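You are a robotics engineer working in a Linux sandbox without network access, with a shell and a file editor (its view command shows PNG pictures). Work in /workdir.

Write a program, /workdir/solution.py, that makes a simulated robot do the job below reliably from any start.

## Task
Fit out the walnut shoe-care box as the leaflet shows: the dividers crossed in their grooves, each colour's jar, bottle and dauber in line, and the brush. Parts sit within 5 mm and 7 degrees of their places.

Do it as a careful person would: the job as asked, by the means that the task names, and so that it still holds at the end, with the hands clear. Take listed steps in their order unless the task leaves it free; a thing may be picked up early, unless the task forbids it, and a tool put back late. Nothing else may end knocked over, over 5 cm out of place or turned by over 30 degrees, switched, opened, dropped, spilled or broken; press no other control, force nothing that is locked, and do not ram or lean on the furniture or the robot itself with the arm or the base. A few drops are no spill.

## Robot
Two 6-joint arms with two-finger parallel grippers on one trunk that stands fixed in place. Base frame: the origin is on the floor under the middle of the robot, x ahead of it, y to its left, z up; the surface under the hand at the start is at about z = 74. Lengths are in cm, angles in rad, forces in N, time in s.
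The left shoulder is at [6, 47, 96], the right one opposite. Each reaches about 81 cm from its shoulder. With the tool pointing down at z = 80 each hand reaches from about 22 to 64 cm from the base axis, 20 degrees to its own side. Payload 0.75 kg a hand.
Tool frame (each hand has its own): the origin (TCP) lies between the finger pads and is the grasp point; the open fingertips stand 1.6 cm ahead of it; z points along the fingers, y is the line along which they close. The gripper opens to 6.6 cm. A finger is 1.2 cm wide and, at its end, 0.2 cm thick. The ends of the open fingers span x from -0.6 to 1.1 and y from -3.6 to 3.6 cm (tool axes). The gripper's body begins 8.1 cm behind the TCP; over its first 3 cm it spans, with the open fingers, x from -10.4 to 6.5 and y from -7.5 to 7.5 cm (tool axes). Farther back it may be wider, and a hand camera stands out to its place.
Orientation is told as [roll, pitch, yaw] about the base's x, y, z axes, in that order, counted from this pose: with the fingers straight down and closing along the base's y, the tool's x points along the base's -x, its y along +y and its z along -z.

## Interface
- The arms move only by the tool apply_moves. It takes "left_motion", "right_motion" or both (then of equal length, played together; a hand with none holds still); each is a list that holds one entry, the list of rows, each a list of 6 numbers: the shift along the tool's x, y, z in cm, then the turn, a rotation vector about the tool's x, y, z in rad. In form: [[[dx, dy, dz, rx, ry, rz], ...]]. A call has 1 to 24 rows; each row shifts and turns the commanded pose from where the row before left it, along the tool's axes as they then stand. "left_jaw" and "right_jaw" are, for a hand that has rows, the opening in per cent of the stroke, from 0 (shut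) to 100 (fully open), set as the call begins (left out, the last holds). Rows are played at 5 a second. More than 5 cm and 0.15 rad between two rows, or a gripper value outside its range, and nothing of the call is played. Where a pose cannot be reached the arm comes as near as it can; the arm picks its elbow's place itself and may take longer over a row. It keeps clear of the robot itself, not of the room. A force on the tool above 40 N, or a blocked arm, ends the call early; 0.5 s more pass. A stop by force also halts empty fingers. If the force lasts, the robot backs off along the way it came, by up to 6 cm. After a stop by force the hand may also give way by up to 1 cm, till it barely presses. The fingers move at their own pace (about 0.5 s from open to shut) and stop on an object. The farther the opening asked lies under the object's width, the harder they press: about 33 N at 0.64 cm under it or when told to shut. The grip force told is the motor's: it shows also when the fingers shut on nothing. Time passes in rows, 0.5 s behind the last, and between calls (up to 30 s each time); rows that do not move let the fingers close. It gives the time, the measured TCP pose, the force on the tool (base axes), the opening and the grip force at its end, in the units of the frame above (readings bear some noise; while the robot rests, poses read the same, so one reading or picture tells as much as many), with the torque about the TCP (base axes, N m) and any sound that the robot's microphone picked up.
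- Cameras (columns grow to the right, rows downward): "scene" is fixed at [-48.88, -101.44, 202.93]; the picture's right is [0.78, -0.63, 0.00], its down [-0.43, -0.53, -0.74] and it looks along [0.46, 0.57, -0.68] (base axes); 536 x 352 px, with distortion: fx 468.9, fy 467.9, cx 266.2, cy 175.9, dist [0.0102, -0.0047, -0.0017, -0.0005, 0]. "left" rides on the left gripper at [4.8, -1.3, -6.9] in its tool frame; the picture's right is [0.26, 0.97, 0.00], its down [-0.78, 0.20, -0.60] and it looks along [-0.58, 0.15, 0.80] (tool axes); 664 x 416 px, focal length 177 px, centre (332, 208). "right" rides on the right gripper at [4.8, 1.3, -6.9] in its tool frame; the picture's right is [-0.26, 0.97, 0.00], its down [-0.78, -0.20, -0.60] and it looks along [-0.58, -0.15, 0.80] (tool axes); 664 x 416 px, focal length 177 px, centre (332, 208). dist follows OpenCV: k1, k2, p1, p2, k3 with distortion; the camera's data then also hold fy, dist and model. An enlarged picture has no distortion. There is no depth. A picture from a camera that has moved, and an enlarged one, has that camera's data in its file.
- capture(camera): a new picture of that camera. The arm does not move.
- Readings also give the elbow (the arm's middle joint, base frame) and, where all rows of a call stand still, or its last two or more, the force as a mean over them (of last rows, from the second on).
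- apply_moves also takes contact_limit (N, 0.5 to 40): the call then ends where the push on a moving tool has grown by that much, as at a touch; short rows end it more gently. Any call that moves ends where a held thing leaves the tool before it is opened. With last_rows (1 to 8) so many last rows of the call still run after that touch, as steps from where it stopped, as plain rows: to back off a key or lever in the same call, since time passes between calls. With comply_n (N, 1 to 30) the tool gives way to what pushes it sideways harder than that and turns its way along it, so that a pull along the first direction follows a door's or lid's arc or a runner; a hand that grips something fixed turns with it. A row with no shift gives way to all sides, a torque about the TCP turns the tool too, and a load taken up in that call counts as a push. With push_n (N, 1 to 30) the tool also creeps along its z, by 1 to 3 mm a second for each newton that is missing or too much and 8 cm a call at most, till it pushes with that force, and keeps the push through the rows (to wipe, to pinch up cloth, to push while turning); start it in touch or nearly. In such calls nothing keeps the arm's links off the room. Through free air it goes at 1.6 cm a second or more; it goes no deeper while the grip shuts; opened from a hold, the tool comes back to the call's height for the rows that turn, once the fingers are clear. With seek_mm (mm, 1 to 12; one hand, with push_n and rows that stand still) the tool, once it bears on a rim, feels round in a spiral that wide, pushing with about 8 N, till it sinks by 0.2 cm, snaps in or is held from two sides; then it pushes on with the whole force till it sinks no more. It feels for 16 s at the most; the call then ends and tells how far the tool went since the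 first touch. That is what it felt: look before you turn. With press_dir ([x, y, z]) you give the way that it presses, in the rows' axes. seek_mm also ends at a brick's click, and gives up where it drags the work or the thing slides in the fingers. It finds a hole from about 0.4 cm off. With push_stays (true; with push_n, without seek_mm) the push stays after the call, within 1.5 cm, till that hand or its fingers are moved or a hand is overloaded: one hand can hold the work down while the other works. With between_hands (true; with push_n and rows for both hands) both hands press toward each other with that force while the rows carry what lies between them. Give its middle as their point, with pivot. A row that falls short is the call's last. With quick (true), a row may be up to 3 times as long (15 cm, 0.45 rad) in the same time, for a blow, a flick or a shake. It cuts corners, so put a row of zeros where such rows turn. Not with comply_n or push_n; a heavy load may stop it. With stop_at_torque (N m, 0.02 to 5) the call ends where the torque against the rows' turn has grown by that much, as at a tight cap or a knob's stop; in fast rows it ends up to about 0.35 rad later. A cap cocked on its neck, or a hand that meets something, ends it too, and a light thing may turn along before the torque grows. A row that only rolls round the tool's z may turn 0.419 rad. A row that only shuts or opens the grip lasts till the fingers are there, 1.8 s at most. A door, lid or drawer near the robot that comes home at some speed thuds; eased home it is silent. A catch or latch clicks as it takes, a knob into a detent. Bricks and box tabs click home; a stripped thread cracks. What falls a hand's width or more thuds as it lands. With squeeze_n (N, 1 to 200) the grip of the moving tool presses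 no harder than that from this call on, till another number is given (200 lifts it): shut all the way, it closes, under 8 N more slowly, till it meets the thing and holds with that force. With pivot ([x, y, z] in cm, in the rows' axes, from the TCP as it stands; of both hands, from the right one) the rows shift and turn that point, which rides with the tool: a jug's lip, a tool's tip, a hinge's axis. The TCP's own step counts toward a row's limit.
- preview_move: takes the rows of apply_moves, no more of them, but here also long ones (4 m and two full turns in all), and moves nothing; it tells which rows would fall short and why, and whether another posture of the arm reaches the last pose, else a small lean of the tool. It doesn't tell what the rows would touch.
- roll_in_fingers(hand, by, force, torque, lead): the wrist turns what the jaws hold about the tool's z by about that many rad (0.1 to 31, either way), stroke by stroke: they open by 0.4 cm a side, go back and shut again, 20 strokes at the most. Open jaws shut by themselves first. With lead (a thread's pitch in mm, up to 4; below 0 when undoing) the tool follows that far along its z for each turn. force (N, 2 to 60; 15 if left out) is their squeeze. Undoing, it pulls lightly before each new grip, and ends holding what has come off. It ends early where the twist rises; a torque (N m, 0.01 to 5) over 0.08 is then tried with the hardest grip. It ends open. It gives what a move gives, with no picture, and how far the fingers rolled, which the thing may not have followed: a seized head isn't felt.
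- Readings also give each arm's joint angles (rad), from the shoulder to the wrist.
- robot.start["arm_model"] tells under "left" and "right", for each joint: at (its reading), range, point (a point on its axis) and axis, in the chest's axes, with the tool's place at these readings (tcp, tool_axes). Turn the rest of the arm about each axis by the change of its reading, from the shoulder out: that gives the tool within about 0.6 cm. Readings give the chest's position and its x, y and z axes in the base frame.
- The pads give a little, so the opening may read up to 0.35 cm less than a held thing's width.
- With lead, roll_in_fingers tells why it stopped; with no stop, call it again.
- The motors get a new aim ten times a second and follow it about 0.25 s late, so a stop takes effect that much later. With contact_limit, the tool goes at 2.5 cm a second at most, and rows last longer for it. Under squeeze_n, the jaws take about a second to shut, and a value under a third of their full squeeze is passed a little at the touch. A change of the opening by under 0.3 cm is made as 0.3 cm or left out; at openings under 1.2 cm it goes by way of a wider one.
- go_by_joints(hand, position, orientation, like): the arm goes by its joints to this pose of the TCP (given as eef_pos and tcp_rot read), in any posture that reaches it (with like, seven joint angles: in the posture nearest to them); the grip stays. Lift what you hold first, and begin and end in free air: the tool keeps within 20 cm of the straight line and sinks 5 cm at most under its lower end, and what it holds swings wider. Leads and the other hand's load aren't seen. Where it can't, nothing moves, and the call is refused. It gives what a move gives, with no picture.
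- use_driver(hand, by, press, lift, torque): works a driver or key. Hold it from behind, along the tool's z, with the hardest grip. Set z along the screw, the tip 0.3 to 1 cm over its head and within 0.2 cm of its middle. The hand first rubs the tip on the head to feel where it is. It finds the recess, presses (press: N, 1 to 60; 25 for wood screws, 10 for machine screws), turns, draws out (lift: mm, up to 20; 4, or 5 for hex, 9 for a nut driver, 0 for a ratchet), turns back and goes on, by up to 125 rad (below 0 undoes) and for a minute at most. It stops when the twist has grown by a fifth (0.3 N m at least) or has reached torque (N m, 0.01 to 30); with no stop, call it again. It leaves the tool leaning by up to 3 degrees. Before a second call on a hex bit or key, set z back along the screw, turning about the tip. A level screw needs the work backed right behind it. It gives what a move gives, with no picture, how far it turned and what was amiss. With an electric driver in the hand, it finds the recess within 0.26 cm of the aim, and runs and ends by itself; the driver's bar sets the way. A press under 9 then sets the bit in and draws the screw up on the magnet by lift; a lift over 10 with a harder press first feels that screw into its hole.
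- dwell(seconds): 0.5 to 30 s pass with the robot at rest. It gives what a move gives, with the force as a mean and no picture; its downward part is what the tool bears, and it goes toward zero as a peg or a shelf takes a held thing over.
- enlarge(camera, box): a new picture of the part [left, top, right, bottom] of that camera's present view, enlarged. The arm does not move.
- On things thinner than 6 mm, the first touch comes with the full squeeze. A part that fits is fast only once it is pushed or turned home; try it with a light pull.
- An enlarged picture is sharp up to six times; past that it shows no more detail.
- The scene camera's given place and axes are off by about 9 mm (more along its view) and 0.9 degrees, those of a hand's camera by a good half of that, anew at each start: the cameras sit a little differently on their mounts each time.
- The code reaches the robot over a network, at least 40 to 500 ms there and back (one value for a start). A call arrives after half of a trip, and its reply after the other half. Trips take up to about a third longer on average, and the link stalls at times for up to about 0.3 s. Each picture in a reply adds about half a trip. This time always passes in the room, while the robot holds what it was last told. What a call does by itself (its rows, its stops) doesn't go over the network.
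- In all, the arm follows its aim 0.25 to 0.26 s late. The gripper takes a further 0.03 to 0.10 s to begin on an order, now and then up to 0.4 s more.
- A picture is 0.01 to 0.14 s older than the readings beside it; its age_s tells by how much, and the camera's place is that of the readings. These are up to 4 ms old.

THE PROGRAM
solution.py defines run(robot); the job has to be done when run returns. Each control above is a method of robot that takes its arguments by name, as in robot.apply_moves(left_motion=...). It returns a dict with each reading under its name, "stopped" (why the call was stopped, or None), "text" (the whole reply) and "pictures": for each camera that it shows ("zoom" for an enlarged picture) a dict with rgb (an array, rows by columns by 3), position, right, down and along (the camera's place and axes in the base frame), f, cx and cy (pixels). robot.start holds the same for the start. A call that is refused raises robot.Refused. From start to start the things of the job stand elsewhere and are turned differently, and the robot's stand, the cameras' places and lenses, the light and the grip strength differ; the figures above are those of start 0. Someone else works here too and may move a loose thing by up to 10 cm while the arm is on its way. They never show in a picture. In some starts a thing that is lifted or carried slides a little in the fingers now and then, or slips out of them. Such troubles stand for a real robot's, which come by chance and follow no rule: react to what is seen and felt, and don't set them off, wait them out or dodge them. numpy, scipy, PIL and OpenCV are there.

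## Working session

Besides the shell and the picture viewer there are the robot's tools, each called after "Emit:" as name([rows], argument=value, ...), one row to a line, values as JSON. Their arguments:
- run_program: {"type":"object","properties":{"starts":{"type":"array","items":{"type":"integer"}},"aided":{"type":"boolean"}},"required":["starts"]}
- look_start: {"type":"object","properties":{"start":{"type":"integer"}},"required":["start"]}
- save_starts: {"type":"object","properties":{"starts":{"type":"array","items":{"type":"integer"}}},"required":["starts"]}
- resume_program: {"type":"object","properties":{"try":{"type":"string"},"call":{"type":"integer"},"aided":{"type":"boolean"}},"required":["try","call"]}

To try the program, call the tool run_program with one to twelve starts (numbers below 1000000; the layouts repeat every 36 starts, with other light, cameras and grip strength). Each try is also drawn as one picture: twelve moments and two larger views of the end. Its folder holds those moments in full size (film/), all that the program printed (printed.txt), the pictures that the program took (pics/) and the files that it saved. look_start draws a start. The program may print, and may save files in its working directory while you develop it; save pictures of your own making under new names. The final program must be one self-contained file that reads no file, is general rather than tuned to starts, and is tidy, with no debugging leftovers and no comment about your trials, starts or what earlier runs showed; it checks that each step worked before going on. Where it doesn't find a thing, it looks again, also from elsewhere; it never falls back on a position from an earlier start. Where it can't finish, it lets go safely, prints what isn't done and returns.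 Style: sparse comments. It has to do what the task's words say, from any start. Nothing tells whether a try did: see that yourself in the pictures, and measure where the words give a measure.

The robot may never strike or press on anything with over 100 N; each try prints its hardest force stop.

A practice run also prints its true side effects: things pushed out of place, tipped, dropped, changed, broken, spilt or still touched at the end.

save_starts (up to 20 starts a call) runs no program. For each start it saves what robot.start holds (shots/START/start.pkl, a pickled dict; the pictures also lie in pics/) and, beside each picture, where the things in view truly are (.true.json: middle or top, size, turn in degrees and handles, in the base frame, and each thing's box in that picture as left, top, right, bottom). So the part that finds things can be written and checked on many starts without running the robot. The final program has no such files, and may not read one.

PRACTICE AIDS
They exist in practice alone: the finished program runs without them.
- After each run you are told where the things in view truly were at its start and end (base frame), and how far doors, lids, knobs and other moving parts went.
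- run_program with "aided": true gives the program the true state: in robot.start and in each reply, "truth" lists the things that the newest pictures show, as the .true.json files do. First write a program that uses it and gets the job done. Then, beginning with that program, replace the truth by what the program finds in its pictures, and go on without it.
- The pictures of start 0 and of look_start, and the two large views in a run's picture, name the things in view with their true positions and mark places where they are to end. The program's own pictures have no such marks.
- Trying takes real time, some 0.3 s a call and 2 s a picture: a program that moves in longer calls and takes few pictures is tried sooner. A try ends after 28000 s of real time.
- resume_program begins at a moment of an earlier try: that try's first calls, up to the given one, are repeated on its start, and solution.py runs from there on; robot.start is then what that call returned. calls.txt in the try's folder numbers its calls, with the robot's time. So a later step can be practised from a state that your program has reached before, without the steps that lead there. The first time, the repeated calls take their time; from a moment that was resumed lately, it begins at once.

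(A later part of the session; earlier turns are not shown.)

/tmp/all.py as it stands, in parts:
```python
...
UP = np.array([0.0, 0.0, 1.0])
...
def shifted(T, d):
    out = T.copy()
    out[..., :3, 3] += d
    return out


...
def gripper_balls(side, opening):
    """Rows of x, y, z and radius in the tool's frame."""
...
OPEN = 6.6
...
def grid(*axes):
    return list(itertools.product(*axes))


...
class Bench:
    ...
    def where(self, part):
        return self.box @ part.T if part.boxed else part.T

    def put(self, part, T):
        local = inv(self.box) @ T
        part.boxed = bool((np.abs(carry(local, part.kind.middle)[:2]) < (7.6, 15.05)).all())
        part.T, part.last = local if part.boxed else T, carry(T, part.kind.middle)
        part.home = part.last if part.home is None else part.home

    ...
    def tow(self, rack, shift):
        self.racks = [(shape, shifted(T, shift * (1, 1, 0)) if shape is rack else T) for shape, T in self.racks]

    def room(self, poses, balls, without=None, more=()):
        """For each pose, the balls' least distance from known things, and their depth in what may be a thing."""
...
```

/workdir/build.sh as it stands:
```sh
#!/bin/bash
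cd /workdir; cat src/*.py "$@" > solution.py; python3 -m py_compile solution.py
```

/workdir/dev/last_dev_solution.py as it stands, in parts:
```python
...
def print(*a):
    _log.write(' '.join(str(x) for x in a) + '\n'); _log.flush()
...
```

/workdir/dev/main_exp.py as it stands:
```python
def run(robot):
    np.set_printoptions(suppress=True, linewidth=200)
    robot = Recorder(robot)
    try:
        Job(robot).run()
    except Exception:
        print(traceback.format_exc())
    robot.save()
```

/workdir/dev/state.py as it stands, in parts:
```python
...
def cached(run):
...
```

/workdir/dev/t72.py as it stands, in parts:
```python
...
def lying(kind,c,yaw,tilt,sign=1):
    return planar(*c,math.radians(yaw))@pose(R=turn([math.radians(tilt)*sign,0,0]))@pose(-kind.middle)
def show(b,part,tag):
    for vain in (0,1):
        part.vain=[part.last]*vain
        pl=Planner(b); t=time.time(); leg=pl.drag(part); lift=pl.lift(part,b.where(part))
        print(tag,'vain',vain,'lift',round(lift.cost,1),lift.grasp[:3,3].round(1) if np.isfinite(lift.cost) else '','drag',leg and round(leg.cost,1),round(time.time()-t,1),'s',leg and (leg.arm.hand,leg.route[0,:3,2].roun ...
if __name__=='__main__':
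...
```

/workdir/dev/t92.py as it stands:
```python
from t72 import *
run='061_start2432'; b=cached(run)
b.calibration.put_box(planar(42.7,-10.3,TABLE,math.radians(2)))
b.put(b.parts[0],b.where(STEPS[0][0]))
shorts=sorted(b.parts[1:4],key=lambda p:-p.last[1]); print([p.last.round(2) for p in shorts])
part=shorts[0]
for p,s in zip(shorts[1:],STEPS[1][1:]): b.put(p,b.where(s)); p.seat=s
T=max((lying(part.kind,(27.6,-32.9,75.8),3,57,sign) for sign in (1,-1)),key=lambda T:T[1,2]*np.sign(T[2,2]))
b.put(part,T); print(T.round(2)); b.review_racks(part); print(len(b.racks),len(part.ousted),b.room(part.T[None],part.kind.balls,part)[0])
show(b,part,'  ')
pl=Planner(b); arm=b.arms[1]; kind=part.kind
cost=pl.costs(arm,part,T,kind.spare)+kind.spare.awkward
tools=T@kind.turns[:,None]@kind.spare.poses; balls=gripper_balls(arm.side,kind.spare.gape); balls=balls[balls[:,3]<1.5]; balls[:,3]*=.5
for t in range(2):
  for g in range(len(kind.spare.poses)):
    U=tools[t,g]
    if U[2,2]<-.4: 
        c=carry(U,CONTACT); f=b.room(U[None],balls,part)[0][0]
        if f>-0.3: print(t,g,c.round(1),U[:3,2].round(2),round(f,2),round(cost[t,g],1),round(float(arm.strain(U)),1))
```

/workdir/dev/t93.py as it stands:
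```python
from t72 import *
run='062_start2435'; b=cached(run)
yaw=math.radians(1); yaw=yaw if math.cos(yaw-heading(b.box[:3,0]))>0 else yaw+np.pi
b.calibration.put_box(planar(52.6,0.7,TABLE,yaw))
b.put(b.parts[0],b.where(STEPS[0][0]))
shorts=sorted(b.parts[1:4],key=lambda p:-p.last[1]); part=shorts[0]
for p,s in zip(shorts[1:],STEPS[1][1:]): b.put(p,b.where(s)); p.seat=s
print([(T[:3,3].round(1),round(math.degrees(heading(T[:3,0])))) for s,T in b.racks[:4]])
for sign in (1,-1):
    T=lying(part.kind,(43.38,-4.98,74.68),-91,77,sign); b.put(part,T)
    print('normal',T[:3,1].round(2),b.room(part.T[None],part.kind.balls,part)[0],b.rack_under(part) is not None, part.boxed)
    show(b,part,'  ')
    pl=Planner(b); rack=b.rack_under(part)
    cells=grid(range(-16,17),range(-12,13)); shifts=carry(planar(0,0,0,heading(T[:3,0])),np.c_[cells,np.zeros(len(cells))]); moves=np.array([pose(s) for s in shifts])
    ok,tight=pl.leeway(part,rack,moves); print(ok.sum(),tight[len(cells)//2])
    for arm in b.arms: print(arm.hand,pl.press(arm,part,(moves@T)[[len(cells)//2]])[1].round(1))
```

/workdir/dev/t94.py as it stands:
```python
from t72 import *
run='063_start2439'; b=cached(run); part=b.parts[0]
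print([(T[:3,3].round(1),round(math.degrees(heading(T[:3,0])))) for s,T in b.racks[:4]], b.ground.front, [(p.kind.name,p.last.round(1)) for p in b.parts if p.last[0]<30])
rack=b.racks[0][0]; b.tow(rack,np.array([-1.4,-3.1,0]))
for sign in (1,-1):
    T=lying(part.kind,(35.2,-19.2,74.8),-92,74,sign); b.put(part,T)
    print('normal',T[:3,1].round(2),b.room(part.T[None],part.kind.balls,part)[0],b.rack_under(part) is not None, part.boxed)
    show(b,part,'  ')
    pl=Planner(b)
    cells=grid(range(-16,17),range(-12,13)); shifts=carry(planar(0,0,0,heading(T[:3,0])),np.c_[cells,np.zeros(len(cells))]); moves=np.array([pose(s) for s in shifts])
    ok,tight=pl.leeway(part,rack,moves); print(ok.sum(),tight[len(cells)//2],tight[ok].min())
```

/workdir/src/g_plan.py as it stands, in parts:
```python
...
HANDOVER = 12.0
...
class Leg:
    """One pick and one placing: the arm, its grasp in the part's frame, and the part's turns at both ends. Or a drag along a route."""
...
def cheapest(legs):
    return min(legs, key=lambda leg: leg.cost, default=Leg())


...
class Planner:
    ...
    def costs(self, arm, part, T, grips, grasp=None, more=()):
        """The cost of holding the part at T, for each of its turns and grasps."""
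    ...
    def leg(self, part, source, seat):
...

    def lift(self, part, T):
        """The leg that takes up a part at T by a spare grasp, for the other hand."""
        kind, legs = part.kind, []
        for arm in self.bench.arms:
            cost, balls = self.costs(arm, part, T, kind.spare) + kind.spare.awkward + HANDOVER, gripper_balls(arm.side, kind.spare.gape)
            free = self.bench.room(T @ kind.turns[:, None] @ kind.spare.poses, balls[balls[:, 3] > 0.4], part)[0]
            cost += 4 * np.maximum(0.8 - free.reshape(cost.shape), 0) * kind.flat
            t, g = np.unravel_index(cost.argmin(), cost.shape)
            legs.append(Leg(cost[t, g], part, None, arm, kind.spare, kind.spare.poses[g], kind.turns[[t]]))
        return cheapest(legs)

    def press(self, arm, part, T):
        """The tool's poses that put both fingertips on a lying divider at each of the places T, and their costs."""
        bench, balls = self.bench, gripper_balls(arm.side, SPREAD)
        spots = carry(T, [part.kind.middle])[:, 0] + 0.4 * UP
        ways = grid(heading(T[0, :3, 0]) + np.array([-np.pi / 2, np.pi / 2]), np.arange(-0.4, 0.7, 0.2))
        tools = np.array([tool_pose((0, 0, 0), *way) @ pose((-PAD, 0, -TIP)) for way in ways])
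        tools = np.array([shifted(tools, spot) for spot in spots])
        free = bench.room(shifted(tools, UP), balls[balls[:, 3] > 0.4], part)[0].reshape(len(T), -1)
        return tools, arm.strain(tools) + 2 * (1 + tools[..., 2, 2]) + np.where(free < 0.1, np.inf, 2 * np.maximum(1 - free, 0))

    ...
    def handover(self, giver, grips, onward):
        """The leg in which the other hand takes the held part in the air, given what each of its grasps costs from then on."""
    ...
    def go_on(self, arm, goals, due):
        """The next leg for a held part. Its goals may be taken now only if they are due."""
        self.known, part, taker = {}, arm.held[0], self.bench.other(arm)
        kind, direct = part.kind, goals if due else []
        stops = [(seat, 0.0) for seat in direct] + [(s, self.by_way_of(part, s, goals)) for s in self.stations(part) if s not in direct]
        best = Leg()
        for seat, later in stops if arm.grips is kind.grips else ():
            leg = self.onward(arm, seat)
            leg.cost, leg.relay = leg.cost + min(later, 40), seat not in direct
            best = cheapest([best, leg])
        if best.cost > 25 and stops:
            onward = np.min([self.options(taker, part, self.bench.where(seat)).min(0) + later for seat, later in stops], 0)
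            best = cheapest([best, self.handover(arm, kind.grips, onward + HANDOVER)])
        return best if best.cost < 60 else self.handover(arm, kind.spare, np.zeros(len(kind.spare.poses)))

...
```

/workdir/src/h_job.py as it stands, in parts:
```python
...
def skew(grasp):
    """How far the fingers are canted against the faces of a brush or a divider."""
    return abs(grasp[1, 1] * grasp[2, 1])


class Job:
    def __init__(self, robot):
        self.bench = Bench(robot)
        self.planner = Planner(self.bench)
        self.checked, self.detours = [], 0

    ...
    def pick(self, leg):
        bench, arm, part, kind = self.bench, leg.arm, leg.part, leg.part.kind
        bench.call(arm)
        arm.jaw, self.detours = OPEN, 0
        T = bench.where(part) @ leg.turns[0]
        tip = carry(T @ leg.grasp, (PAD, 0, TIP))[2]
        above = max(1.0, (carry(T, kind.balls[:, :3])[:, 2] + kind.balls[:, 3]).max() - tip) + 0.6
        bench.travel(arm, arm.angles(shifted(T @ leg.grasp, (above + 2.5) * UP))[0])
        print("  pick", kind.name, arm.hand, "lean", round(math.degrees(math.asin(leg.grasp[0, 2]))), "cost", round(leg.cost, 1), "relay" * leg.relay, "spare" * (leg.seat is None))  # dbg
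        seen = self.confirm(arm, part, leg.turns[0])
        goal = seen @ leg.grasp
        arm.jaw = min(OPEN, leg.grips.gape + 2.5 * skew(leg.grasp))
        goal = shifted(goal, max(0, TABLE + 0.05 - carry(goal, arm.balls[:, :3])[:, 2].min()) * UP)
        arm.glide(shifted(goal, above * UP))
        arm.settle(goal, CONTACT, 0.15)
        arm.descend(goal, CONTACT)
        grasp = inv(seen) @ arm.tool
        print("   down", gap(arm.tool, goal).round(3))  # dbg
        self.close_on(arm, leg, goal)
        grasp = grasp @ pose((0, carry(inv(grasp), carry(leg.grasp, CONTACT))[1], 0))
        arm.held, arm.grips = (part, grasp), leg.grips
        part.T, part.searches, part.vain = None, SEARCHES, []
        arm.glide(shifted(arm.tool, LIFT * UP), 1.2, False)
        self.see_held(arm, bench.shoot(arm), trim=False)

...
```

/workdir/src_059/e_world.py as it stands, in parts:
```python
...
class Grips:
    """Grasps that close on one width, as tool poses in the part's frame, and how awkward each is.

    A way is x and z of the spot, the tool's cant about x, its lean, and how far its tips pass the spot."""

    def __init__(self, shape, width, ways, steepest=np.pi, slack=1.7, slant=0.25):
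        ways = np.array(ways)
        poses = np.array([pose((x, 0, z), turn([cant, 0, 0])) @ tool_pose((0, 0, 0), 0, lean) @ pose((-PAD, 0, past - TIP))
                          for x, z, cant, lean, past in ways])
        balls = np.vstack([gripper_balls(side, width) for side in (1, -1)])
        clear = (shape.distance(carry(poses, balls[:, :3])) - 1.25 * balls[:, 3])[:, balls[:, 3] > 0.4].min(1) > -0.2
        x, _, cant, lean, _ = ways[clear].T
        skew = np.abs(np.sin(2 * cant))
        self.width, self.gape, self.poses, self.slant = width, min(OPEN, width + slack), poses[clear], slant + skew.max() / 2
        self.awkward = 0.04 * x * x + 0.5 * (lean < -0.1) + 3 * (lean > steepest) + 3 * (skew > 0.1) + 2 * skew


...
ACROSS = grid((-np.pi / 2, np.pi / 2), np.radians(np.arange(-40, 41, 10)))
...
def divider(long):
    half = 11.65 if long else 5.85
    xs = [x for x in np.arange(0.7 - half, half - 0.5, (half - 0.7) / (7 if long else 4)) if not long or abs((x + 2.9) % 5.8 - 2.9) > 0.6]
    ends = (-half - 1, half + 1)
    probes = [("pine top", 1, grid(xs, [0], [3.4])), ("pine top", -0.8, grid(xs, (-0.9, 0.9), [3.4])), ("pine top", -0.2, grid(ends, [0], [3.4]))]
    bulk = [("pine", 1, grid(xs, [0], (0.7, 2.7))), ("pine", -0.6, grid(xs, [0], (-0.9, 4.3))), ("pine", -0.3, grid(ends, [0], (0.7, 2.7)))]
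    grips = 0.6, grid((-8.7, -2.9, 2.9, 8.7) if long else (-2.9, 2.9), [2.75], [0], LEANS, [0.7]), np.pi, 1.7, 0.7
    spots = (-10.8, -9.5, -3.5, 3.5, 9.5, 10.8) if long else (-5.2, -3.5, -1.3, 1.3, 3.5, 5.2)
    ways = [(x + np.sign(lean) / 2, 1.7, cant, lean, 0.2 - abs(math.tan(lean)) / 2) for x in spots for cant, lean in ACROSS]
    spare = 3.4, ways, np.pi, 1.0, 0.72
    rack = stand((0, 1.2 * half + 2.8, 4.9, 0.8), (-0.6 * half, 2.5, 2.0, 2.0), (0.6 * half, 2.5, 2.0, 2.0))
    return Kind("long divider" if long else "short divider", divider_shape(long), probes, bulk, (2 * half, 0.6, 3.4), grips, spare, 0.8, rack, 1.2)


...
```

View /workdir/view/a.png

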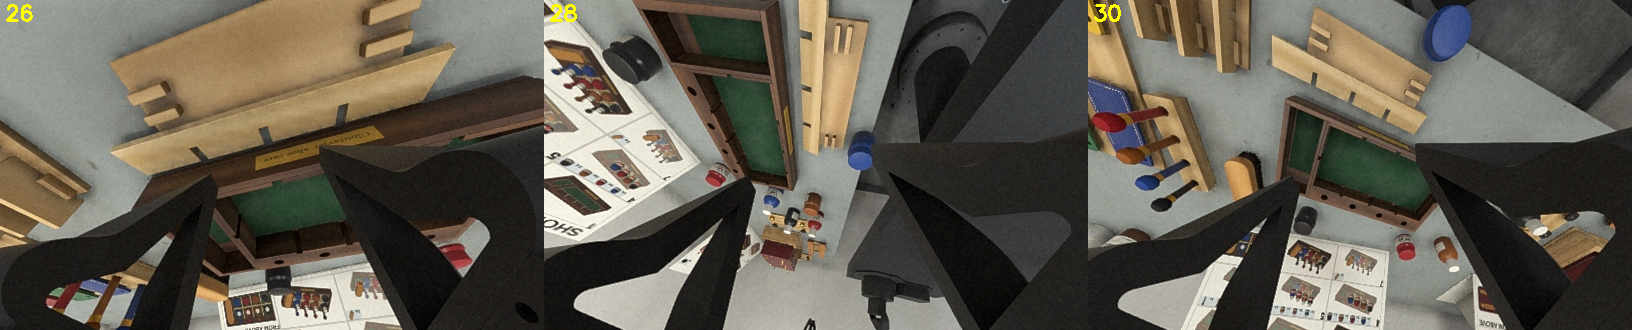

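```bash
cd /workdir && cat > dev/t95.py <<'E'
from t72 import *
run='063_start2439'; b=cached(run); part=b.parts[0]
rack=b.racks[0][0]; b.tow(rack,np.array([-1.86,-3.55,0]))
T=max((lying(part.kind,(34.75,-19.67,74.93),-92,61.3,s) for s in (1,-1)),key=lambda T:T[0,1]*T[2,1]); b.put(part,T)
print('normal',T[:3,1].round(2)); show(b,part,'  ')
E
python3 dev/t95.py; python3 - <<'E'
p='/workdir/src/g_plan.py'; s=open(p).read()
old=s[s.index("    def lift(self"):s.index("    def press(self")]
new='''    def lift(self, part, T):
        """The leg that takes up a part at T by a spare grasp, for the other hand. At need, a divider is gripped a little high."""
        kind, legs = part.kind, []
        for arm, rise in grid(self.bench.arms, (0, 0.4)[:1 + kind.flat]):
            place, balls = shifted(T, rise * UP), gripper_balls(arm.side, kind.spare.gape)
            cost = self.costs(arm, part, place, kind.spare) + kind.spare.awkward + HANDOVER + 30 * rise
            free = self.bench.room(place @ kind.turns[:, None] @ kind.spare.poses, balls[balls[:, 3] > 0.4], part)[0]
            cost += 4 * np.maximum(0.8 - free.reshape(cost.shape), 0) * kind.flat
            t, g = np.unravel_index(cost.argmin(), cost.shape)
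            legs.append(Leg(cost[t, g], part, None, arm, kind.spare, kind.spare.poses[g], kind.turns[[t]]))
        return cheapest(legs)

'''
s=s.replace(old,new); open(p,'w').write(s)
E
python3 dev/t95.py; python3 dev/t92.py | sed -n 7,8p;  python3 dev/t93.py | grep vain
```

```text
normal [ 0.48 -0.02  0.88]
   vain 0 lift inf  drag None 3.1 s None
   vain 1 lift inf  drag None 3.3 s None
normal [ 0.48 -0.02  0.88]
   vain 0 lift 29.1 [-9.6 -1.6  1.7] drag None 5.2 s None
   vain 1 lift 29.1 [-9.6 -1.6  1.7] drag None 5.4 s None
   vain 0 lift 28.0 [1.2 1.6 1.7] drag 20.0 3.0 s ('right', array([ 0.01, -0.2 , -0.98]), array([ 4. , -0.8,  0. ]), 5)
   vain 1 lift 28.0 [1.2 1.6 1.7] drag 20.0 2.9 s ('right', array([ 0.01, -0.2 , -0.98]), array([ 4. , -0.8,  0. ]), 5)
   vain 0 lift inf  drag 16.1 13.8 s ('right', array([ 0.2 , -0.  , -0.98]), array([-5.1, -3.9,  0. ]), 6)
   vain 1 lift inf  drag 16.1 13.1 s ('right', array([ 0.2 , -0.  , -0.98]), array([-5.1, -3.9,  0. ]), 6)
   vain 0 lift inf  drag 15.6 13.4 s ('right', array([ 0.2 , -0.  , -0.98]), array([-3.1, -2.9,  0. ]), 4)
   vain 1 lift inf  drag 15.6 13.2 s ('right', array([ 0.2 , -0.  , -0.98]), array([-3.1, -2.9,  0. ]), 4)
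```

```bash
cd /workdir && ./build.sh dev/hook.py dev/drop3.py dev/main_exp.py && echo ok
```

```text
ok
```

Emit:
run_program(starts=[2439,2440,2441,2442], aided=true)

```text
start 2439: the program ran to its end; ended at 858 s after 363 calls; force stops 0; side effects: none; picture: runs/064_start2439/film.png
truly, at the start (base frame, cm): walnut shoe-care box middle [46.8, -12.8, 76.2], turned -91.0 degrees; long divider middle [33.9, -14.8, 76.5], turned -91.0 degrees; short divider middle [33.1, -35.6, 76.5], turned -2.0 degrees; short divider middle [33.0, -39.8, 76.5], turned -2.0 degrees; short divider middle [32.9, -44.0, 76.5], turned -2.0 degrees; black polish jar middle [62.1, -21.3, 76.6], turned 65.0 degrees; black tint bottle middle [42.7, 20.3, 78.2], turned -98.0 degrees; black dauber middle [59.9, -43.2, 79.8], turned -81.0 degrees; brown polish jar middle [35.4, 9.7, 76.6], turned 118.0 degrees; brown tint bottle middle [58.6, 13.9, 78.2], turned 44.0 degrees; brown dauber middle [51.7, -44.6, 79.8], turned -81.0 degrees; red polish jar middle [61.7, 4.0, 76.6], turned -56.0 degrees; red tint bottle middle [34.4, 18.8, 78.2], turned -2.0 degrees; red dauber middle [47.5, -45.2, 79.8], turned -81.0 degrees; blue polish jar middle [26.1, -11.1, 76.6], turned -153.0 degrees; blue tint bottle middle [46.7, 9.0, 78.2], turned -15.0 degrees
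truly, at the end (base frame, cm): walnut shoe-care box middle [50.7, -15.1, 76.2], turned -90.0 degrees; long divider middle [49.6, -12.3, 76.7], turned -90.0 degrees; short divider middle [49.6, -6.5, 76.7], turned 0.0 degrees; short divider middle [49.5, -18.2, 76.7], turned 0.0 degrees; short divider middle [49.6, -12.3, 76.7], turned 0.0 degrees; black polish jar middle [62.1, -21.3, 76.6], turned 65.0 degrees; black tint bottle middle [42.7, 20.3, 78.2], turned -98.0 degrees; black dauber middle [59.9, -43.2, 79.8], turned -81.0 degrees; brown polish jar middle [35.4, 9.7, 76.6], turned 118.0 degrees; brown tint bottle middle [58.6, 13.9, 78.2], turned 44.0 degrees; brown dauber middle [51.7, -44.6, 79.8], turned -81.0 degrees; red polish jar middle [61.7, 4.0, 76.6], turned -56.0 degrees; red tint bottle middle [34.4, 18.8, 78.2], turned -2.0 degrees; red dauber middle [47.5, -45.2, 79.8], turned -81.0 degrees; blue polish jar middle [26.1, -11.1, 76.6], turned -153.0 degrees; blue tint bottle middle [46.7, 9.0, 78.2], turned -15.0 degrees

start 2440: the program ran to its end; ended at 1529 s after 529 calls; force stops 2, the hardest at 42 N; side effects: none; picture: runs/064_start2440/film.png
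truly, at the start (base frame, cm): walnut shoe-care box middle [41.5, -7.0, 76.2], turned -91.0 degrees; long divider middle [27.0, -1.4, 76.5], turned -91.0 degrees; short divider middle [28.1, -27.3, 76.5], turned 12.0 degrees; short divider middle [29.0, -31.4, 76.5], turned 12.0 degrees; short divider middle [29.9, -35.5, 76.5], turned 12.0 degrees; black polish jar middle [55.0, -5.7, 76.6], turned 64.0 degrees; black tint bottle middle [49.5, 16.3, 78.2], turned 79.0 degrees; black dauber middle [54.4, -41.0, 79.8], turned -90.0 degrees; brown polish jar middle [39.7, 23.8, 76.6], turned -101.0 degrees; brown tint bottle middle [38.6, 15.6, 78.2], turned 179.0 degrees; brown dauber middle [46.0, -41.0, 79.8], turned -90.0 degrees; red polish jar middle [56.2, 10.1, 76.6], turned -91.0 degrees; red tint bottle middle [59.7, 31.6, 78.2], turned -85.0 degrees; red dauber middle [41.8, -41.0, 79.8], turned -90.0 degrees; blue polish jar middle [29.1, 15.1, 76.6], turned -166.0 degrees; blue tint bottle middle [57.1, 3.0, 78.2], turned 151.0 degrees
truly, at the end (base frame, cm): walnut shoe-care box middle [41.5, -7.1, 76.2], turned -90.0 degrees; long divider middle [40.4, -4.4, 76.7], turned -90.0 degrees; short divider middle [28.8, -26.4, 75.8], turned 8.0 degrees; short divider middle [40.4, -10.1, 76.7], turned 0.0 degrees; short divider middle [40.4, -4.4, 76.7], turned 179.0 degrees; black polish jar middle [55.0, -5.7, 76.6], turned 64.0 degrees; black tint bottle middle [49.5, 16.3, 78.2], turned 79.0 degrees; black dauber middle [54.4, -41.0, 79.8], turned -90.0 degrees; brown polish jar middle [39.7, 23.8, 76.6], turned -101.0 degrees; brown tint bottle middle [38.6, 15.6, 78.2], turned 179.0 degrees; brown dauber middle [46.0, -41.0, 79.8], turned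 -90.0 degrees; red polish jar middle [56.2, 10.1, 76.6], turned -91.0 degrees; red tint bottle middle [59.7, 31.6, 78.2], turned -85.0 degrees; red dauber middle [41.8, -41.0, 79.8], turned -90.0 degrees; blue polish jar middle [29.1, 15.1, 76.6], turned -166.0 degrees; blue tint bottle middle [57.1, 3.0, 78.2], turned 151.0 degrees

start 2441: the program ran to its end; ended at 860 s after 364 calls; force stops 0; side effects: none; picture: runs/064_start2441/film.png
truly, at the start (base frame, cm): walnut shoe-care box middle [51.5, 1.8, 76.2], turned -90.0 degrees; long divider middle [36.5, 1.4, 76.5], turned -105.0 degrees; short divider middle [41.7, -22.3, 76.5], turned -5.0 degrees; short divider middle [41.3, -26.5, 76.5], turned -5.0 degrees; short divider middle [41.0, -30.7, 76.5], turned -5.0 degrees; black polish jar middle [73.8, 32.1, 76.6], turned 17.0 degrees; black tint bottle middle [38.9, 23.5, 78.2], turned -109.0 degrees; black dauber middle [66.5, -27.9, 79.8], turned -96.0 degrees; brown polish jar middle [49.3, 34.0, 76.6], turned -9.0 degrees; brown tint bottle middle [60.0, 31.2, 78.2], turned -109.0 degrees; brown dauber middle [58.2, -27.0, 79.8], turned -96.0 degrees; red polish jar middle [64.8, -4.8, 76.6], turned 105.0 degrees; red tint bottle middle [61.2, 23.5, 78.2], turned -68.0 degrees; red dauber middle [54.0, -26.6, 79.8], turned -96.0 degrees; blue polish jar middle [50.2, 26.1, 76.6], turned 157.0 degrees; blue tint bottle middle [65.3, 15.5, 78.2], turned 55.0 degrees
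truly, at the end (base frame, cm): walnut shoe-care box middle [51.5, 1.8, 76.2], turned -90.0 degrees; long divider middle [50.4, 4.5, 76.7], turned -90.0 degrees; short divider middle [50.3, -1.3, 76.7], turned 0.0 degrees; short divider middle [50.4, 4.6, 76.7], turned 0.0 degrees; short divider middle [50.4, 10.4, 76.7], turned 0.0 degrees; black polish jar middle [73.8, 32.1, 76.6], turned 17.0 degrees; black tint bottle middle [39.3, 24.2, 78.2], turned -106.0 degrees; black dauber middle [66.5, -27.9, 79.8], turned -96.0 degrees; brown polish jar middle [49.3, 34.0, 76.6], turned -9.0 degrees; brown tint bottle middle [60.0, 31.2, 78.2], turned -109.0 degrees; brown dauber middle [58.2, -27.0, 79.8], turned -96.0 degrees; red polish jar middle [64.8, -4.8, 76.6], turned 105.0 degrees; red tint bottle middle [61.2, 23.5, 78.2], turned -68.0 degrees; red dauber middle [54.0, -26.6, 79.8], turned -96.0 degrees; blue polish jar middle [50.2, 26.1, 76.6], turned 157.0 degrees; blue tint bottle middle [65.3, 15.5, 78.2], turned 55.0 degrees

start 2442: the program ran to its end; ended at 784 s after 297 calls; force stops 0; side effects: none; picture: runs/064_start2442/film.png
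truly, at the start (base frame, cm): walnut shoe-care box middle [41.9, -12.5, 76.2], turned -89.0 degrees; long divider middle [26.4, -14.8, 76.5], turned -91.0 degrees; short divider middle [36.3, -32.9, 76.5], turned -26.0 degrees; short divider middle [34.5, -36.7, 76.5], turned -26.0 degrees; short divider middle [32.6, -40.4, 76.5], turned -26.0 degrees; black polish jar middle [47.2, 11.1, 76.6], turned -132.0 degrees; black tint bottle middle [55.2, -2.4, 78.2], turned -87.0 degrees; black dauber middle [60.9, -39.2, 79.8], turned -65.0 degrees; brown polish jar middle [24.6, 3.4, 76.6], turned -22.0 degrees; brown tint bottle middle [55.4, 13.5, 78.2], turned -40.0 degrees; brown dauber middle [53.3, -42.8, 79.8], turned -65.0 degrees; red polish jar middle [55.3, 5.4, 76.6], turned -50.0 degrees; red tint bottle middle [28.9, 14.3, 78.2], turned 179.0 degrees; red dauber middle [49.5, -44.6, 79.8], turned -65.0 degrees; blue polish jar middle [36.8, 10.0, 76.6], turned -67.0 degrees; blue tint bottle middle [60.7, -16.5, 78.2], turned 81.0 degrees
truly, at the end (base frame, cm): walnut shoe-care box middle [41.9, -12.5, 76.2], turned -89.0 degrees; long divider middle [40.8, -9.7, 76.7], turned -89.0 degrees; short divider middle [35.8, -32.9, 75.8], turned -35.0 degrees; short divider middle [40.9, -15.5, 76.7], turned 1.0 degrees; short divider middle [40.9, -9.8, 76.7], turned 1.0 degrees; black polish jar middle [47.2, 11.1, 76.6], turned -132.0 degrees; black tint bottle middle [55.2, -2.4, 78.2], turned -87.0 degrees; black dauber middle [60.9, -39.2, 79.8], turned -65.0 degrees; brown polish jar middle [24.6, 3.4, 76.6], turned -22.0 degrees; brown tint bottle middle [55.4, 13.5, 78.2], turned -40.0 degrees; brown dauber middle [53.3, -42.8, 79.8],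 turned -65.0 degrees; red polish jar middle [55.3, 5.4, 76.6], turned -50.0 degrees; red tint bottle middle [28.9, 14.3, 78.2], turned 179.0 degrees; red dauber middle [49.5, -44.6, 79.8], turned -65.0 degrees; blue polish jar middle [36.8, 10.0, 76.6], turned -67.0 degrees; blue tint bottle middle [60.7, -16.5, 78.2], turned 81.0 degrees
```

```bash
cd /workdir && for d in runs/064_*; do echo == $d; grep -E "DROP|MISHAP|drag |spare|Not in|ABANDON|Error|UNSEAT" $d/log.txt | sed 's/opening.*//' | cut -c1-80; done
```

```text
== runs/064_start2439
DROP long divider 0.1 [ 36.  -16.   77.9]
MISHAP dropped 
MISHAP the box isn't where it was 
  drag long divider right cost 19.9 [ 36.6 -16.1  75. ] [ 0.7 -7.   0. ] 8 True
  pick long divider right lean 0 cost 13.7  spare
MISHAP the fingers missed the long divider 
  pick long divider right lean 10 cost 14.9  spare
MISHAP the fingers missed the long divider 
  drag long divider right cost 15.6 [ 39.1 -20.9  74.3] [-1.2 14.   0. ] 15 Fals
  pick long divider right lean 0 cost 15.5  spare
DROP short divider 0.1 [ 39.4 -17.7  77.7]
MISHAP dropped 
  drag short divider right cost 14.3 [ 40.4 -17.7  74.3] [-4.1 11.9  0. ] 13 Fal
  pick short divider right lean 10 cost 13.7  spare
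Not in place: black jar, brown jar, red jar, blue jar, black bottle, brown bottl
== runs/064_start2440
DROP long divider 0.1 [25.7 -1.9 79.8]
MISHAP dropped 
  drag long divider right cost 21.9 [31.8 -2.  74.4] [0.1 2.  0. ] 3 False
  pick long divider left lean -10 cost 19.3  spare
DROP short divider 0.1 [ 28.2 -29.8  79.1]
MISHAP dropped 
  pick short divider right lean -10 cost 23.1  spare
MISHAP the fingers missed the short divider 
  pick short divider right lean 0 cost 21.6  spare
MISHAP the fingers missed the short divider 
  pick short divider right lean 10 cost 22.0  spare
MISHAP the fingers missed the short divider 
  pick short divider right lean 10 cost 20.4  spare
MISHAP the fingers missed the short divider 
  pick short divider right lean 10 cost 13.2  spare
MISHAP the fingers missed the short divider 
  pick short divider right lean 30 cost 16.1  spare
MISHAP the fingers missed the short divider 
  pick short divider right lean 20 cost 19.3  spare
MISHAP the fingers missed the short divider 
  drag short divider right cost 18.5 [ 27.6 -28.3  75.7] [ 3.6 -2.3  0. ] 4 True
MISHAP a pose is out of reach 
MISHAP a pose is out of reach 
  pick short divider right lean 0 cost 14.5  spare
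MISHAP stopped in row 5 (right hand): the force on the tool passed its limit at 
  pick short divider right lean 0 cost 15.3  spare
MISHAP the fingers missed the short divider 
  pick short divider right lean 10 cost 15.3  spare
MISHAP stopped in row 5 (right hand): the force on the tool passed its limit at 
  pick short divider right lean -20 cost 15.8  spare
MISHAP the fingers missed the short divider 
  pick short divider right lean 20 cost 15.8  spare
MISHAP the fingers missed the short divider 
  pick short divider right lean -10 cost 16.8  spare
MISHAP the fingers missed the short divider 
Not in place: short divider, black jar, brown jar, red jar, blue jar, black bott
== runs/064_start2441
DROP long divider 0.2 [41.2  7.4 78.1]
MISHAP dropped 
  drag long divider left cost 19.1 [41.8  7.3 74.8] [-3.  2.  0.] 4 True
  pick long divider left lean -10 cost 30.4  spare
MISHAP the fingers missed the long divider 
  pick long divider left lean -10 cost 33.6  spare
MISHAP the fingers missed the long divider 
  pick long divider left lean 0 cost 31.3  spare
MISHAP the fingers missed the long divider 
  pick long divider left lean 0 cost 35.0  spare
MISHAP the fingers missed the long divider 
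  pick long divider left lean -10 cost 20.7  spare
DROP short divider 0.2 [41.1 -4.2 78.4]
MISHAP dropped 
  drag short divider right cost 13.1 [40.2 -4.3 74.2] [-2.  1.  0.] 3 False
  pick short divider right lean 10 cost 14.8  spare
MISHAP the fingers missed the short divider 
  pick short divider left lean 10 cost 14.8  spare
MISHAP the fingers missed the short divider 
  drag short divider right cost 13.8 [41.  -3.2 74.3] [-3.   1.1  0. ] 4 False
  pick short divider right lean 10 cost 14.0  spare
Not in place: black jar, brown jar, red jar, blue jar, black bottle, brown bottl
== runs/064_start2442
DROP long divider 0.1 [ 26.8 -15.2  79.2]
MISHAP dropped 
  pick long divider right lean 10 cost 20.0  spare
DROP short divider 0.1 [ 33.4 -34.8  79.1]
MISHAP dropped 
  pick short divider right lean 10 cost 20.8  spare
MISHAP the fingers missed the short divider 
  pick short divider right lean -10 cost 19.0  spare
MISHAP the fingers missed the short divider 
MISHAP a pose is out of reach 
MISHAP a pose is out of reach 
  pick short divider right lean 20 cost 13.3  spare
MISHAP the fingers missed the short divider 
  pick short divider right lean 0 cost 26.0  spare
MISHAP something has moved 
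  pick short divider right lean 10 cost 20.3  spare
MISHAP the fingers missed the short divider 
  pick short divider right lean 10 cost 21.5  spare
MISHAP the fingers missed the short divider 
Not in place: short divider, black jar, brown jar, red jar, blue jar, black bott
```

```bash
cd /workdir && cp -r src src_064 && awk '/DROP short/{f=1} f' runs/064_start2442/log.txt | grep -v "box fit" | grep -A5 "spare" | grep -v "^--\|Recov" | cut -c1-100 | head -36; awk '/DROP short/{f=1} f' runs/064_start2442/log.txt | grep find | cut -c1-100 | head
```

```text
  pick short divider right lean 10 cost 20.8  spare
   [call 191 picture 49]
  confirm short divider right score 0.66 off [-0.28 -0.1   0.17 -0.02  0.02  0.01]
   down [-0.028 -0.056 -0.096 -0.004 -0.001 -0.001]
   opening 0.0 [-0.147 -0.055 -0.131 -0.002  0.003  0.   ]
  pick short divider right lean -10 cost 19.0  spare
   [call 201 picture 50]
  confirm short divider right score 0.66 off [ 0.53  0.25 -0.07 -0.02  0.01 -0.05]
   down [-0.014 -0.005 -0.434 -0.009 -0.008  0.003]
   opening 0.0 [-0.019  0.066 -0.441 -0.007 -0.009  0.001]
  pick short divider right lean 20 cost 13.3  spare
   [call 241 picture 59]
  confirm short divider right score 0.34 off [ 0.05  0.4  -0.42 -0.03  0.03 -0.  ]
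   down [-0.094  0.004 -0.712  0.005  0.001 -0.005]
   opening 2.32 [-0.095 -0.026 -0.732  0.005  0.001 -0.003]
  pick short divider right lean 0 cost 26.0  spare
   [call 254 picture 60]
  confirm short divider right score 0.29 off [-2.71  1.75  0.48 -1.52 -2.75  0.04]
MISHAP something has moved opening 6.6 [ 30.9 -34.1  79.3]
   [call 256 picture 61]
  pick short divider right lean 10 cost 20.3  spare
   [call 269 picture 65]
  confirm short divider right score 0.63 off [-0.02  0.17 -0.17 -0.02  0.   -0.01]
   down [ 0.029 -0.003 -0.053 -0.    -0.001  0.002]
   opening 0.0 [-0.014  0.016 -0.032  0.001 -0.     0.004]
  pick short divider right lean 10 cost 21.5  spare
   [call 278 picture 66]
  confirm short divider right score 0.63 off [ 0.04  0.18  0.01 -0.02  0.01 -0.03]
   down [ 0.021 -0.019  0.006  0.006 -0.008  0.003]
   opening 0.0 [ 0.015 -0.008  0.     0.009 -0.007  0.   ]
   find short divider 28 1.68 0 [ 34.23 -34.95  75.57  -0.01   0.82   0.57]
   find short divider 28 1.2 0 [ 25.69 -17.75  74.26  -0.02  -1.     0.02]
   find short divider 28 1.46 0 [ 34.55 -34.97  75.75   0.01   0.84   0.54]
   find short divider 28 1.04 0 [ 39.61 -20.1   80.25   0.01  -0.13   0.99]
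   find short divider 28 1.31 0 [ 30.2  -35.95  74.35  -0.01   1.     0.02]
   find short divider 28 0.99 0 [ 36.58 -38.65  74.28   0.01  -1.    -0.02]
   find short divider 28 1.25 0 [ 34.3  -34.39  75.88   0.02   0.81   0.58]
   find short divider 28 1.44 0 [ 36.43 -38.15  75.24  -0.02  -0.68  -0.73]
```

```bash
cd /workdir && python3 - <<'E'
p='/workdir/src/e_world.py'; s=open(p).read()
s=s.replace("def __init__(self, shape, width, ways, steepest=np.pi, slack=1.7, slant=0.25):","def __init__(self, shape, width, ways, steepest=np.pi, slack=1.7, slant=0.25, square=1.0):")
s=s.replace('''        self.width, self.gape, self.poses, self.slant = width, min(OPEN, width + slack), poses[clear], slant + skew.max() / 2
        self.awkward = 0.04 * x * x + 0.5 * (lean < -0.1) + 3 * (lean > steepest) + 3 * (skew > 0.1) + 2 * skew
''','''        self.width, self.gape, self.poses, self.canted = width, min(OPEN, width + slack), poses[clear], skew > 0.1
        self.slant = slant + square * skew.max() / 2
        self.awkward = 0.04 * x * x + 0.5 * (lean < -0.1) + 3 * (lean > steepest) + square * (3 * self.canted + 2 * skew)
''')
s=s.replace('''    A way is x and z of the spot, the tool's cant about x, its lean, and how far its tips pass the spot."""''','''    A way is x and z of the spot, the tool's cant about x, its lean, and how far its tips pass the spot.
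    Square tells how much it matters that the pads meet the faces squarely."""''')
s=s.replace('''    ways = [(x + np.sign(lean) / 2, 1.7, cant, lean, 0.2 - abs(math.tan(lean)) / 2) for x in spots for cant, lean in ACROSS]
    spare = 3.4, ways, np.pi, 1.0, 0.72
''','''    ways = [(x + np.sign(lean) / 2, 1.7, cant + more, lean, 0.2 + 1.3 * abs(more) - abs(math.tan(lean)) / 2)
            for x in spots for more in (0, -0.3, 0.3, -0.58, 0.58) for cant, lean in ACROSS if not more or abs(lean) < 0.2]
    spare = 3.4, ways, np.pi, 1.0, 0.72, 0.0
''')
open(p,'w').write(s)
p='/workdir/src/g_plan.py'; s=open(p).read(); o=open('/workdir/src_059/g_plan.py').read()
cut=lambda t:t[t.index("    def lift(self"):t.index("    def press(self")]
s=s.replace(cut(s),cut(o))
s=s.replace("self.handover(arm, kind.spare, np.zeros(len(kind.spare.poses)))","self.handover(arm, kind.spare, np.where(kind.spare.canted, np.inf, 0))")
open(p,'w').write(s)
p='/workdir/src/h_job.py'; s=open(p).read()
s=s.replace("arm.jaw = min(OPEN, leg.grips.gape + 2.5 * skew(leg.grasp))","arm.jaw = min(OPEN, leg.grips.gape + (0.0 if kind.flat else 2.5) * skew(leg.grasp))")
open(p,'w').write(s)
E
sed -i 's/lift.grasp\[:3,3\].round(1) if/np.r_[lift.grasp[:3,3],(b.where(part)@lift.turns[0]@lift.grasp)[:3,2],skew(lift.grasp)].round(2) if/' dev/t72.py
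python3 dev/t95.py; python3 dev/t92.py | sed -n 7,8p;  python3 dev/t93.py | grep vain; python3 dev/t94.py | grep "vain 0"
```

```text
normal [ 0.48 -0.02  0.88]
   vain 0 lift 19.0 [-10.24  -1.07   2.03  -0.19   0.18  -0.96   0.28] drag None 4.5 s None
   vain 1 lift 19.0 [-10.24  -1.07   2.03  -0.19   0.18  -0.96   0.28] drag None 4.5 s None
   vain 0 lift 13.8 [-0.68  0.64  2.12 -0.17 -0.01 -0.98  0.46] drag None 1.5 s None
   vain 1 lift 13.8 [-0.68  0.64  2.12 -0.17 -0.01 -0.98  0.46] drag None 1.6 s None
   vain 0 lift inf  drag 15.9 15.1 s ('right', array([ 0.2 , -0.  , -0.98]), array([-3. ,  1.1,  0. ]), 4)
   vain 1 lift inf  drag 15.9 14.2 s ('right', array([ 0.2 , -0.  , -0.98]), array([-3. ,  1.1,  0. ]), 4)
   vain 0 lift inf  drag 15.6 13.3 s ('right', array([ 0.2 , -0.  , -0.98]), array([-3.1, -2.9,  0. ]), 4)
   vain 1 lift inf  drag 15.6 12.9 s ('right', array([ 0.2 , -0.  , -0.98]), array([-3.1, -2.9,  0. ]), 4)
   vain 0 lift 18.0 [10.74  0.99  2.01  0.03  0.17 -0.98  0.28] drag None 4.2 s None
   vain 0 lift 17.9 [10.74 -0.99  2.01 -0.01  0.17 -0.98  0.28] drag None 4.0 s None
```

```bash
cd /workdir && ls && cat build.sh final.sh && wc -l src/*.py && diff -r src src_064 | head -200
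```

```text
__pycache__
build.sh
dev
final.sh
final_030.py
final_045.py
final_049.py
final_050.py
final_059.py
pics
runs
shots
solution.py
src
src_019
src_021
src_023
src_025
src_027
src_029
src_041
src_044
src_050
src_054
src_059
src_064
start0
view
#!/bin/bash
cd /workdir; cat src/*.py "$@" > solution.py; python3 -m py_compile solution.py
#!/bin/sh
# builds the final solution: no debugging lines
cd /workdir && cat src/*.py | grep -v '# dbg$' > solution.py && printf '\n\ndef run(robot):\n    Job(robot).run()\n' >> solution.py && python3 -c "import ast;ast.parse(open('solution.py').read())" && wc -l solution.py
   107 src/a_geometry.py
   260 src/b_shapes.py
   238 src/c_vision.py
   265 src/d_arm.py
   325 src/e_world.py
   361 src/f_bench.py
   264 src/g_plan.py
   378 src/h_job.py
  2198 total
diff -r src/e_world.py src_064/e_world.py
41,42c41
<     A way is x and z of the spot, the tool's cant about x, its lean, and how far its tips pass the spot.
<     Square tells how much it matters that the pads meet the faces squarely."""
---
>     A way is x and z of the spot, the tool's cant about x, its lean, and how far its tips pass the spot."""
44c43
<     def __init__(self, shape, width, ways, steepest=np.pi, slack=1.7, slant=0.25, square=1.0):
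---
>     def __init__(self, shape, width, ways, steepest=np.pi, slack=1.7, slant=0.25):
52,54c51,52
<         self.width, self.gape, self.poses, self.canted = width, min(OPEN, width + slack), poses[clear], skew > 0.1
<         self.slant = slant + square * skew.max() / 2
<         self.awkward = 0.04 * x * x + 0.5 * (lean < -0.1) + 3 * (lean > steepest) + square * (3 * self.canted + 2 * skew)
---
>         self.width, self.gape, self.poses, self.slant = width, min(OPEN, width + slack), poses[clear], slant + skew.max() / 2
>         self.awkward = 0.04 * x * x + 0.5 * (lean < -0.1) + 3 * (lean > steepest) + 3 * (skew > 0.1) + 2 * skew
92,94c90,91
<     ways = [(x + np.sign(lean) / 2, 1.7, cant + more, lean, 0.2 + 1.3 * abs(more) - abs(math.tan(lean)) / 2)
<             for x in spots for more in (0, -0.3, 0.3, -0.58, 0.58) for cant, lean in ACROSS if not more or abs(lean) < 0.2]
<     spare = 3.4, ways, np.pi, 1.0, 0.72, 0.0
---
>     ways = [(x + np.sign(lean) / 2, 1.7, cant, lean, 0.2 - abs(math.tan(lean)) / 2) for x in spots for cant, lean in ACROSS]
>     spare = 3.4, ways, np.pi, 1.0, 0.72
diff -r src/g_plan.py src_064/g_plan.py
101c101
<         """The leg that takes up a part at T by a spare grasp, for the other hand."""
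---
>         """The leg that takes up a part at T by a spare grasp, for the other hand. At need, a divider is gripped a little high."""
103,105c103,106
<         for arm in self.bench.arms:
<             cost, balls = self.costs(arm, part, T, kind.spare) + kind.spare.awkward + HANDOVER, gripper_balls(arm.side, kind.spare.gape)
<             free = self.bench.room(T @ kind.turns[:, None] @ kind.spare.poses, balls[balls[:, 3] > 0.4], part)[0]
---
>         for arm, rise in grid(self.bench.arms, (0, 0.4)[:1 + kind.flat]):
>             place, balls = shifted(T, rise * UP), gripper_balls(arm.side, kind.spare.gape)
>             cost = self.costs(arm, part, place, kind.spare) + kind.spare.awkward + HANDOVER + 30 * rise
>             free = self.bench.room(place @ kind.turns[:, None] @ kind.spare.poses, balls[balls[:, 3] > 0.4], part)[0]
237c238
<         return best if best.cost < 60 else self.handover(arm, kind.spare, np.where(kind.spare.canted, np.inf, 0))
---
>         return best if best.cost < 60 else self.handover(arm, kind.spare, np.zeros(len(kind.spare.poses)))
diff -r src/h_job.py src_064/h_job.py
50c50
<         arm.jaw = min(OPEN, leg.grips.gape + (0.0 if kind.flat else 2.5) * skew(leg.grasp))
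---
>         arm.jaw = min(OPEN, leg.grips.gape + 2.5 * skew(leg.grasp))
```

```bash
cd /workdir && ./build.sh dev/hook.py dev/drop3.py dev/main_exp.py && cat dev/drop3.py dev/main_exp.py && ls runs | tail -8
```

```text
# ---- practice only: lets dividers fall beside the box's wall or onto a rack; ends after the dividers
import os, re
_number = int(re.findall(r'start(\d+)', os.getcwd())[-1]) if re.findall(r'start(\d+)', os.getcwd()) else -1
_todo = ["long", "short"]
_plain_pick, _plain_advance, _plain_drag = Job.pick, Job.advance, Job.drag
_rng = np.random.default_rng(max(_number, 0))
def _true(arm):
    return [(t['name'][:5], t['centre'], t['yaw'], t['tilt']) for t in arm.robot.calls[-1][2].get('truth', []) if 'divider' in t['name']]
def _pick(self, leg):
    _plain_pick(self, leg)
    name = leg.part.kind.name
    for word in _todo:
        if word in name:
            _todo.remove(word)
            arm, kind, bench = leg.arm, leg.part.kind, self.bench
            here, best = arm.load, None
            for _ in range(600):
                if _number % 2:
                    side = -np.sign(bench.box[0, 0])
                    P = bench.box @ planar(side * (7.6 + _rng.uniform(3.0, 4.2)), _rng.uniform(-6, 6), 0, _rng.choice([-1, 1]) * np.pi / 2 + _rng.normal() * 0.05)
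                    P = shifted(about(P[:3, 3], (0, 0.5, 0)) @ P, _rng.uniform(0.8, 3) * UP)
                else:
                    P = shifted(about(carry(here, kind.middle), here[:3, 0] * _rng.choice([-1, 1]) * _rng.uniform(0.3, 0.6), here[:3, 1] * _rng.uniform(-3, 3)) @ here, -1.5 * UP)
                T = P @ arm.held[1]
                cost = min(arm.strain(T), 99) + 20 * max(0.4 - bench.room(T[None], arm.balls)[0][0], 0) + _rng.uniform(0, 3)
                if best is None or cost < best[0]: best = cost, T
            if _number % 2: bench.travel(arm, arm.angles(shifted(best[1], 4 * UP))[0])
            arm.glide(best[1], 1.0, False)
            print('DROP', name, round(best[0], 1), carry(arm.load, kind.middle).round(1))
            arm.grip(4)
            raise Stopped('dropped')
def _drag(self, leg):
    print('   true before', _true(leg.arm)); _plain_drag(self, leg); print('   true after', _true(leg.arm))
Job.pick, Job.drag = _pick, _drag
Job.advance = lambda self: STEPS[1] not in self.checked and _plain_advance(self)
def run(robot):
    np.set_printoptions(suppress=True, linewidth=200)
    robot = Recorder(robot)
    try:
        Job(robot).run()
    except Exception:
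        print(traceback.format_exc())
    robot.save()
063_start2435
063_start2437
063_start2438
063_start2439
064_start2439
064_start2440
064_start2441
064_start2442
```

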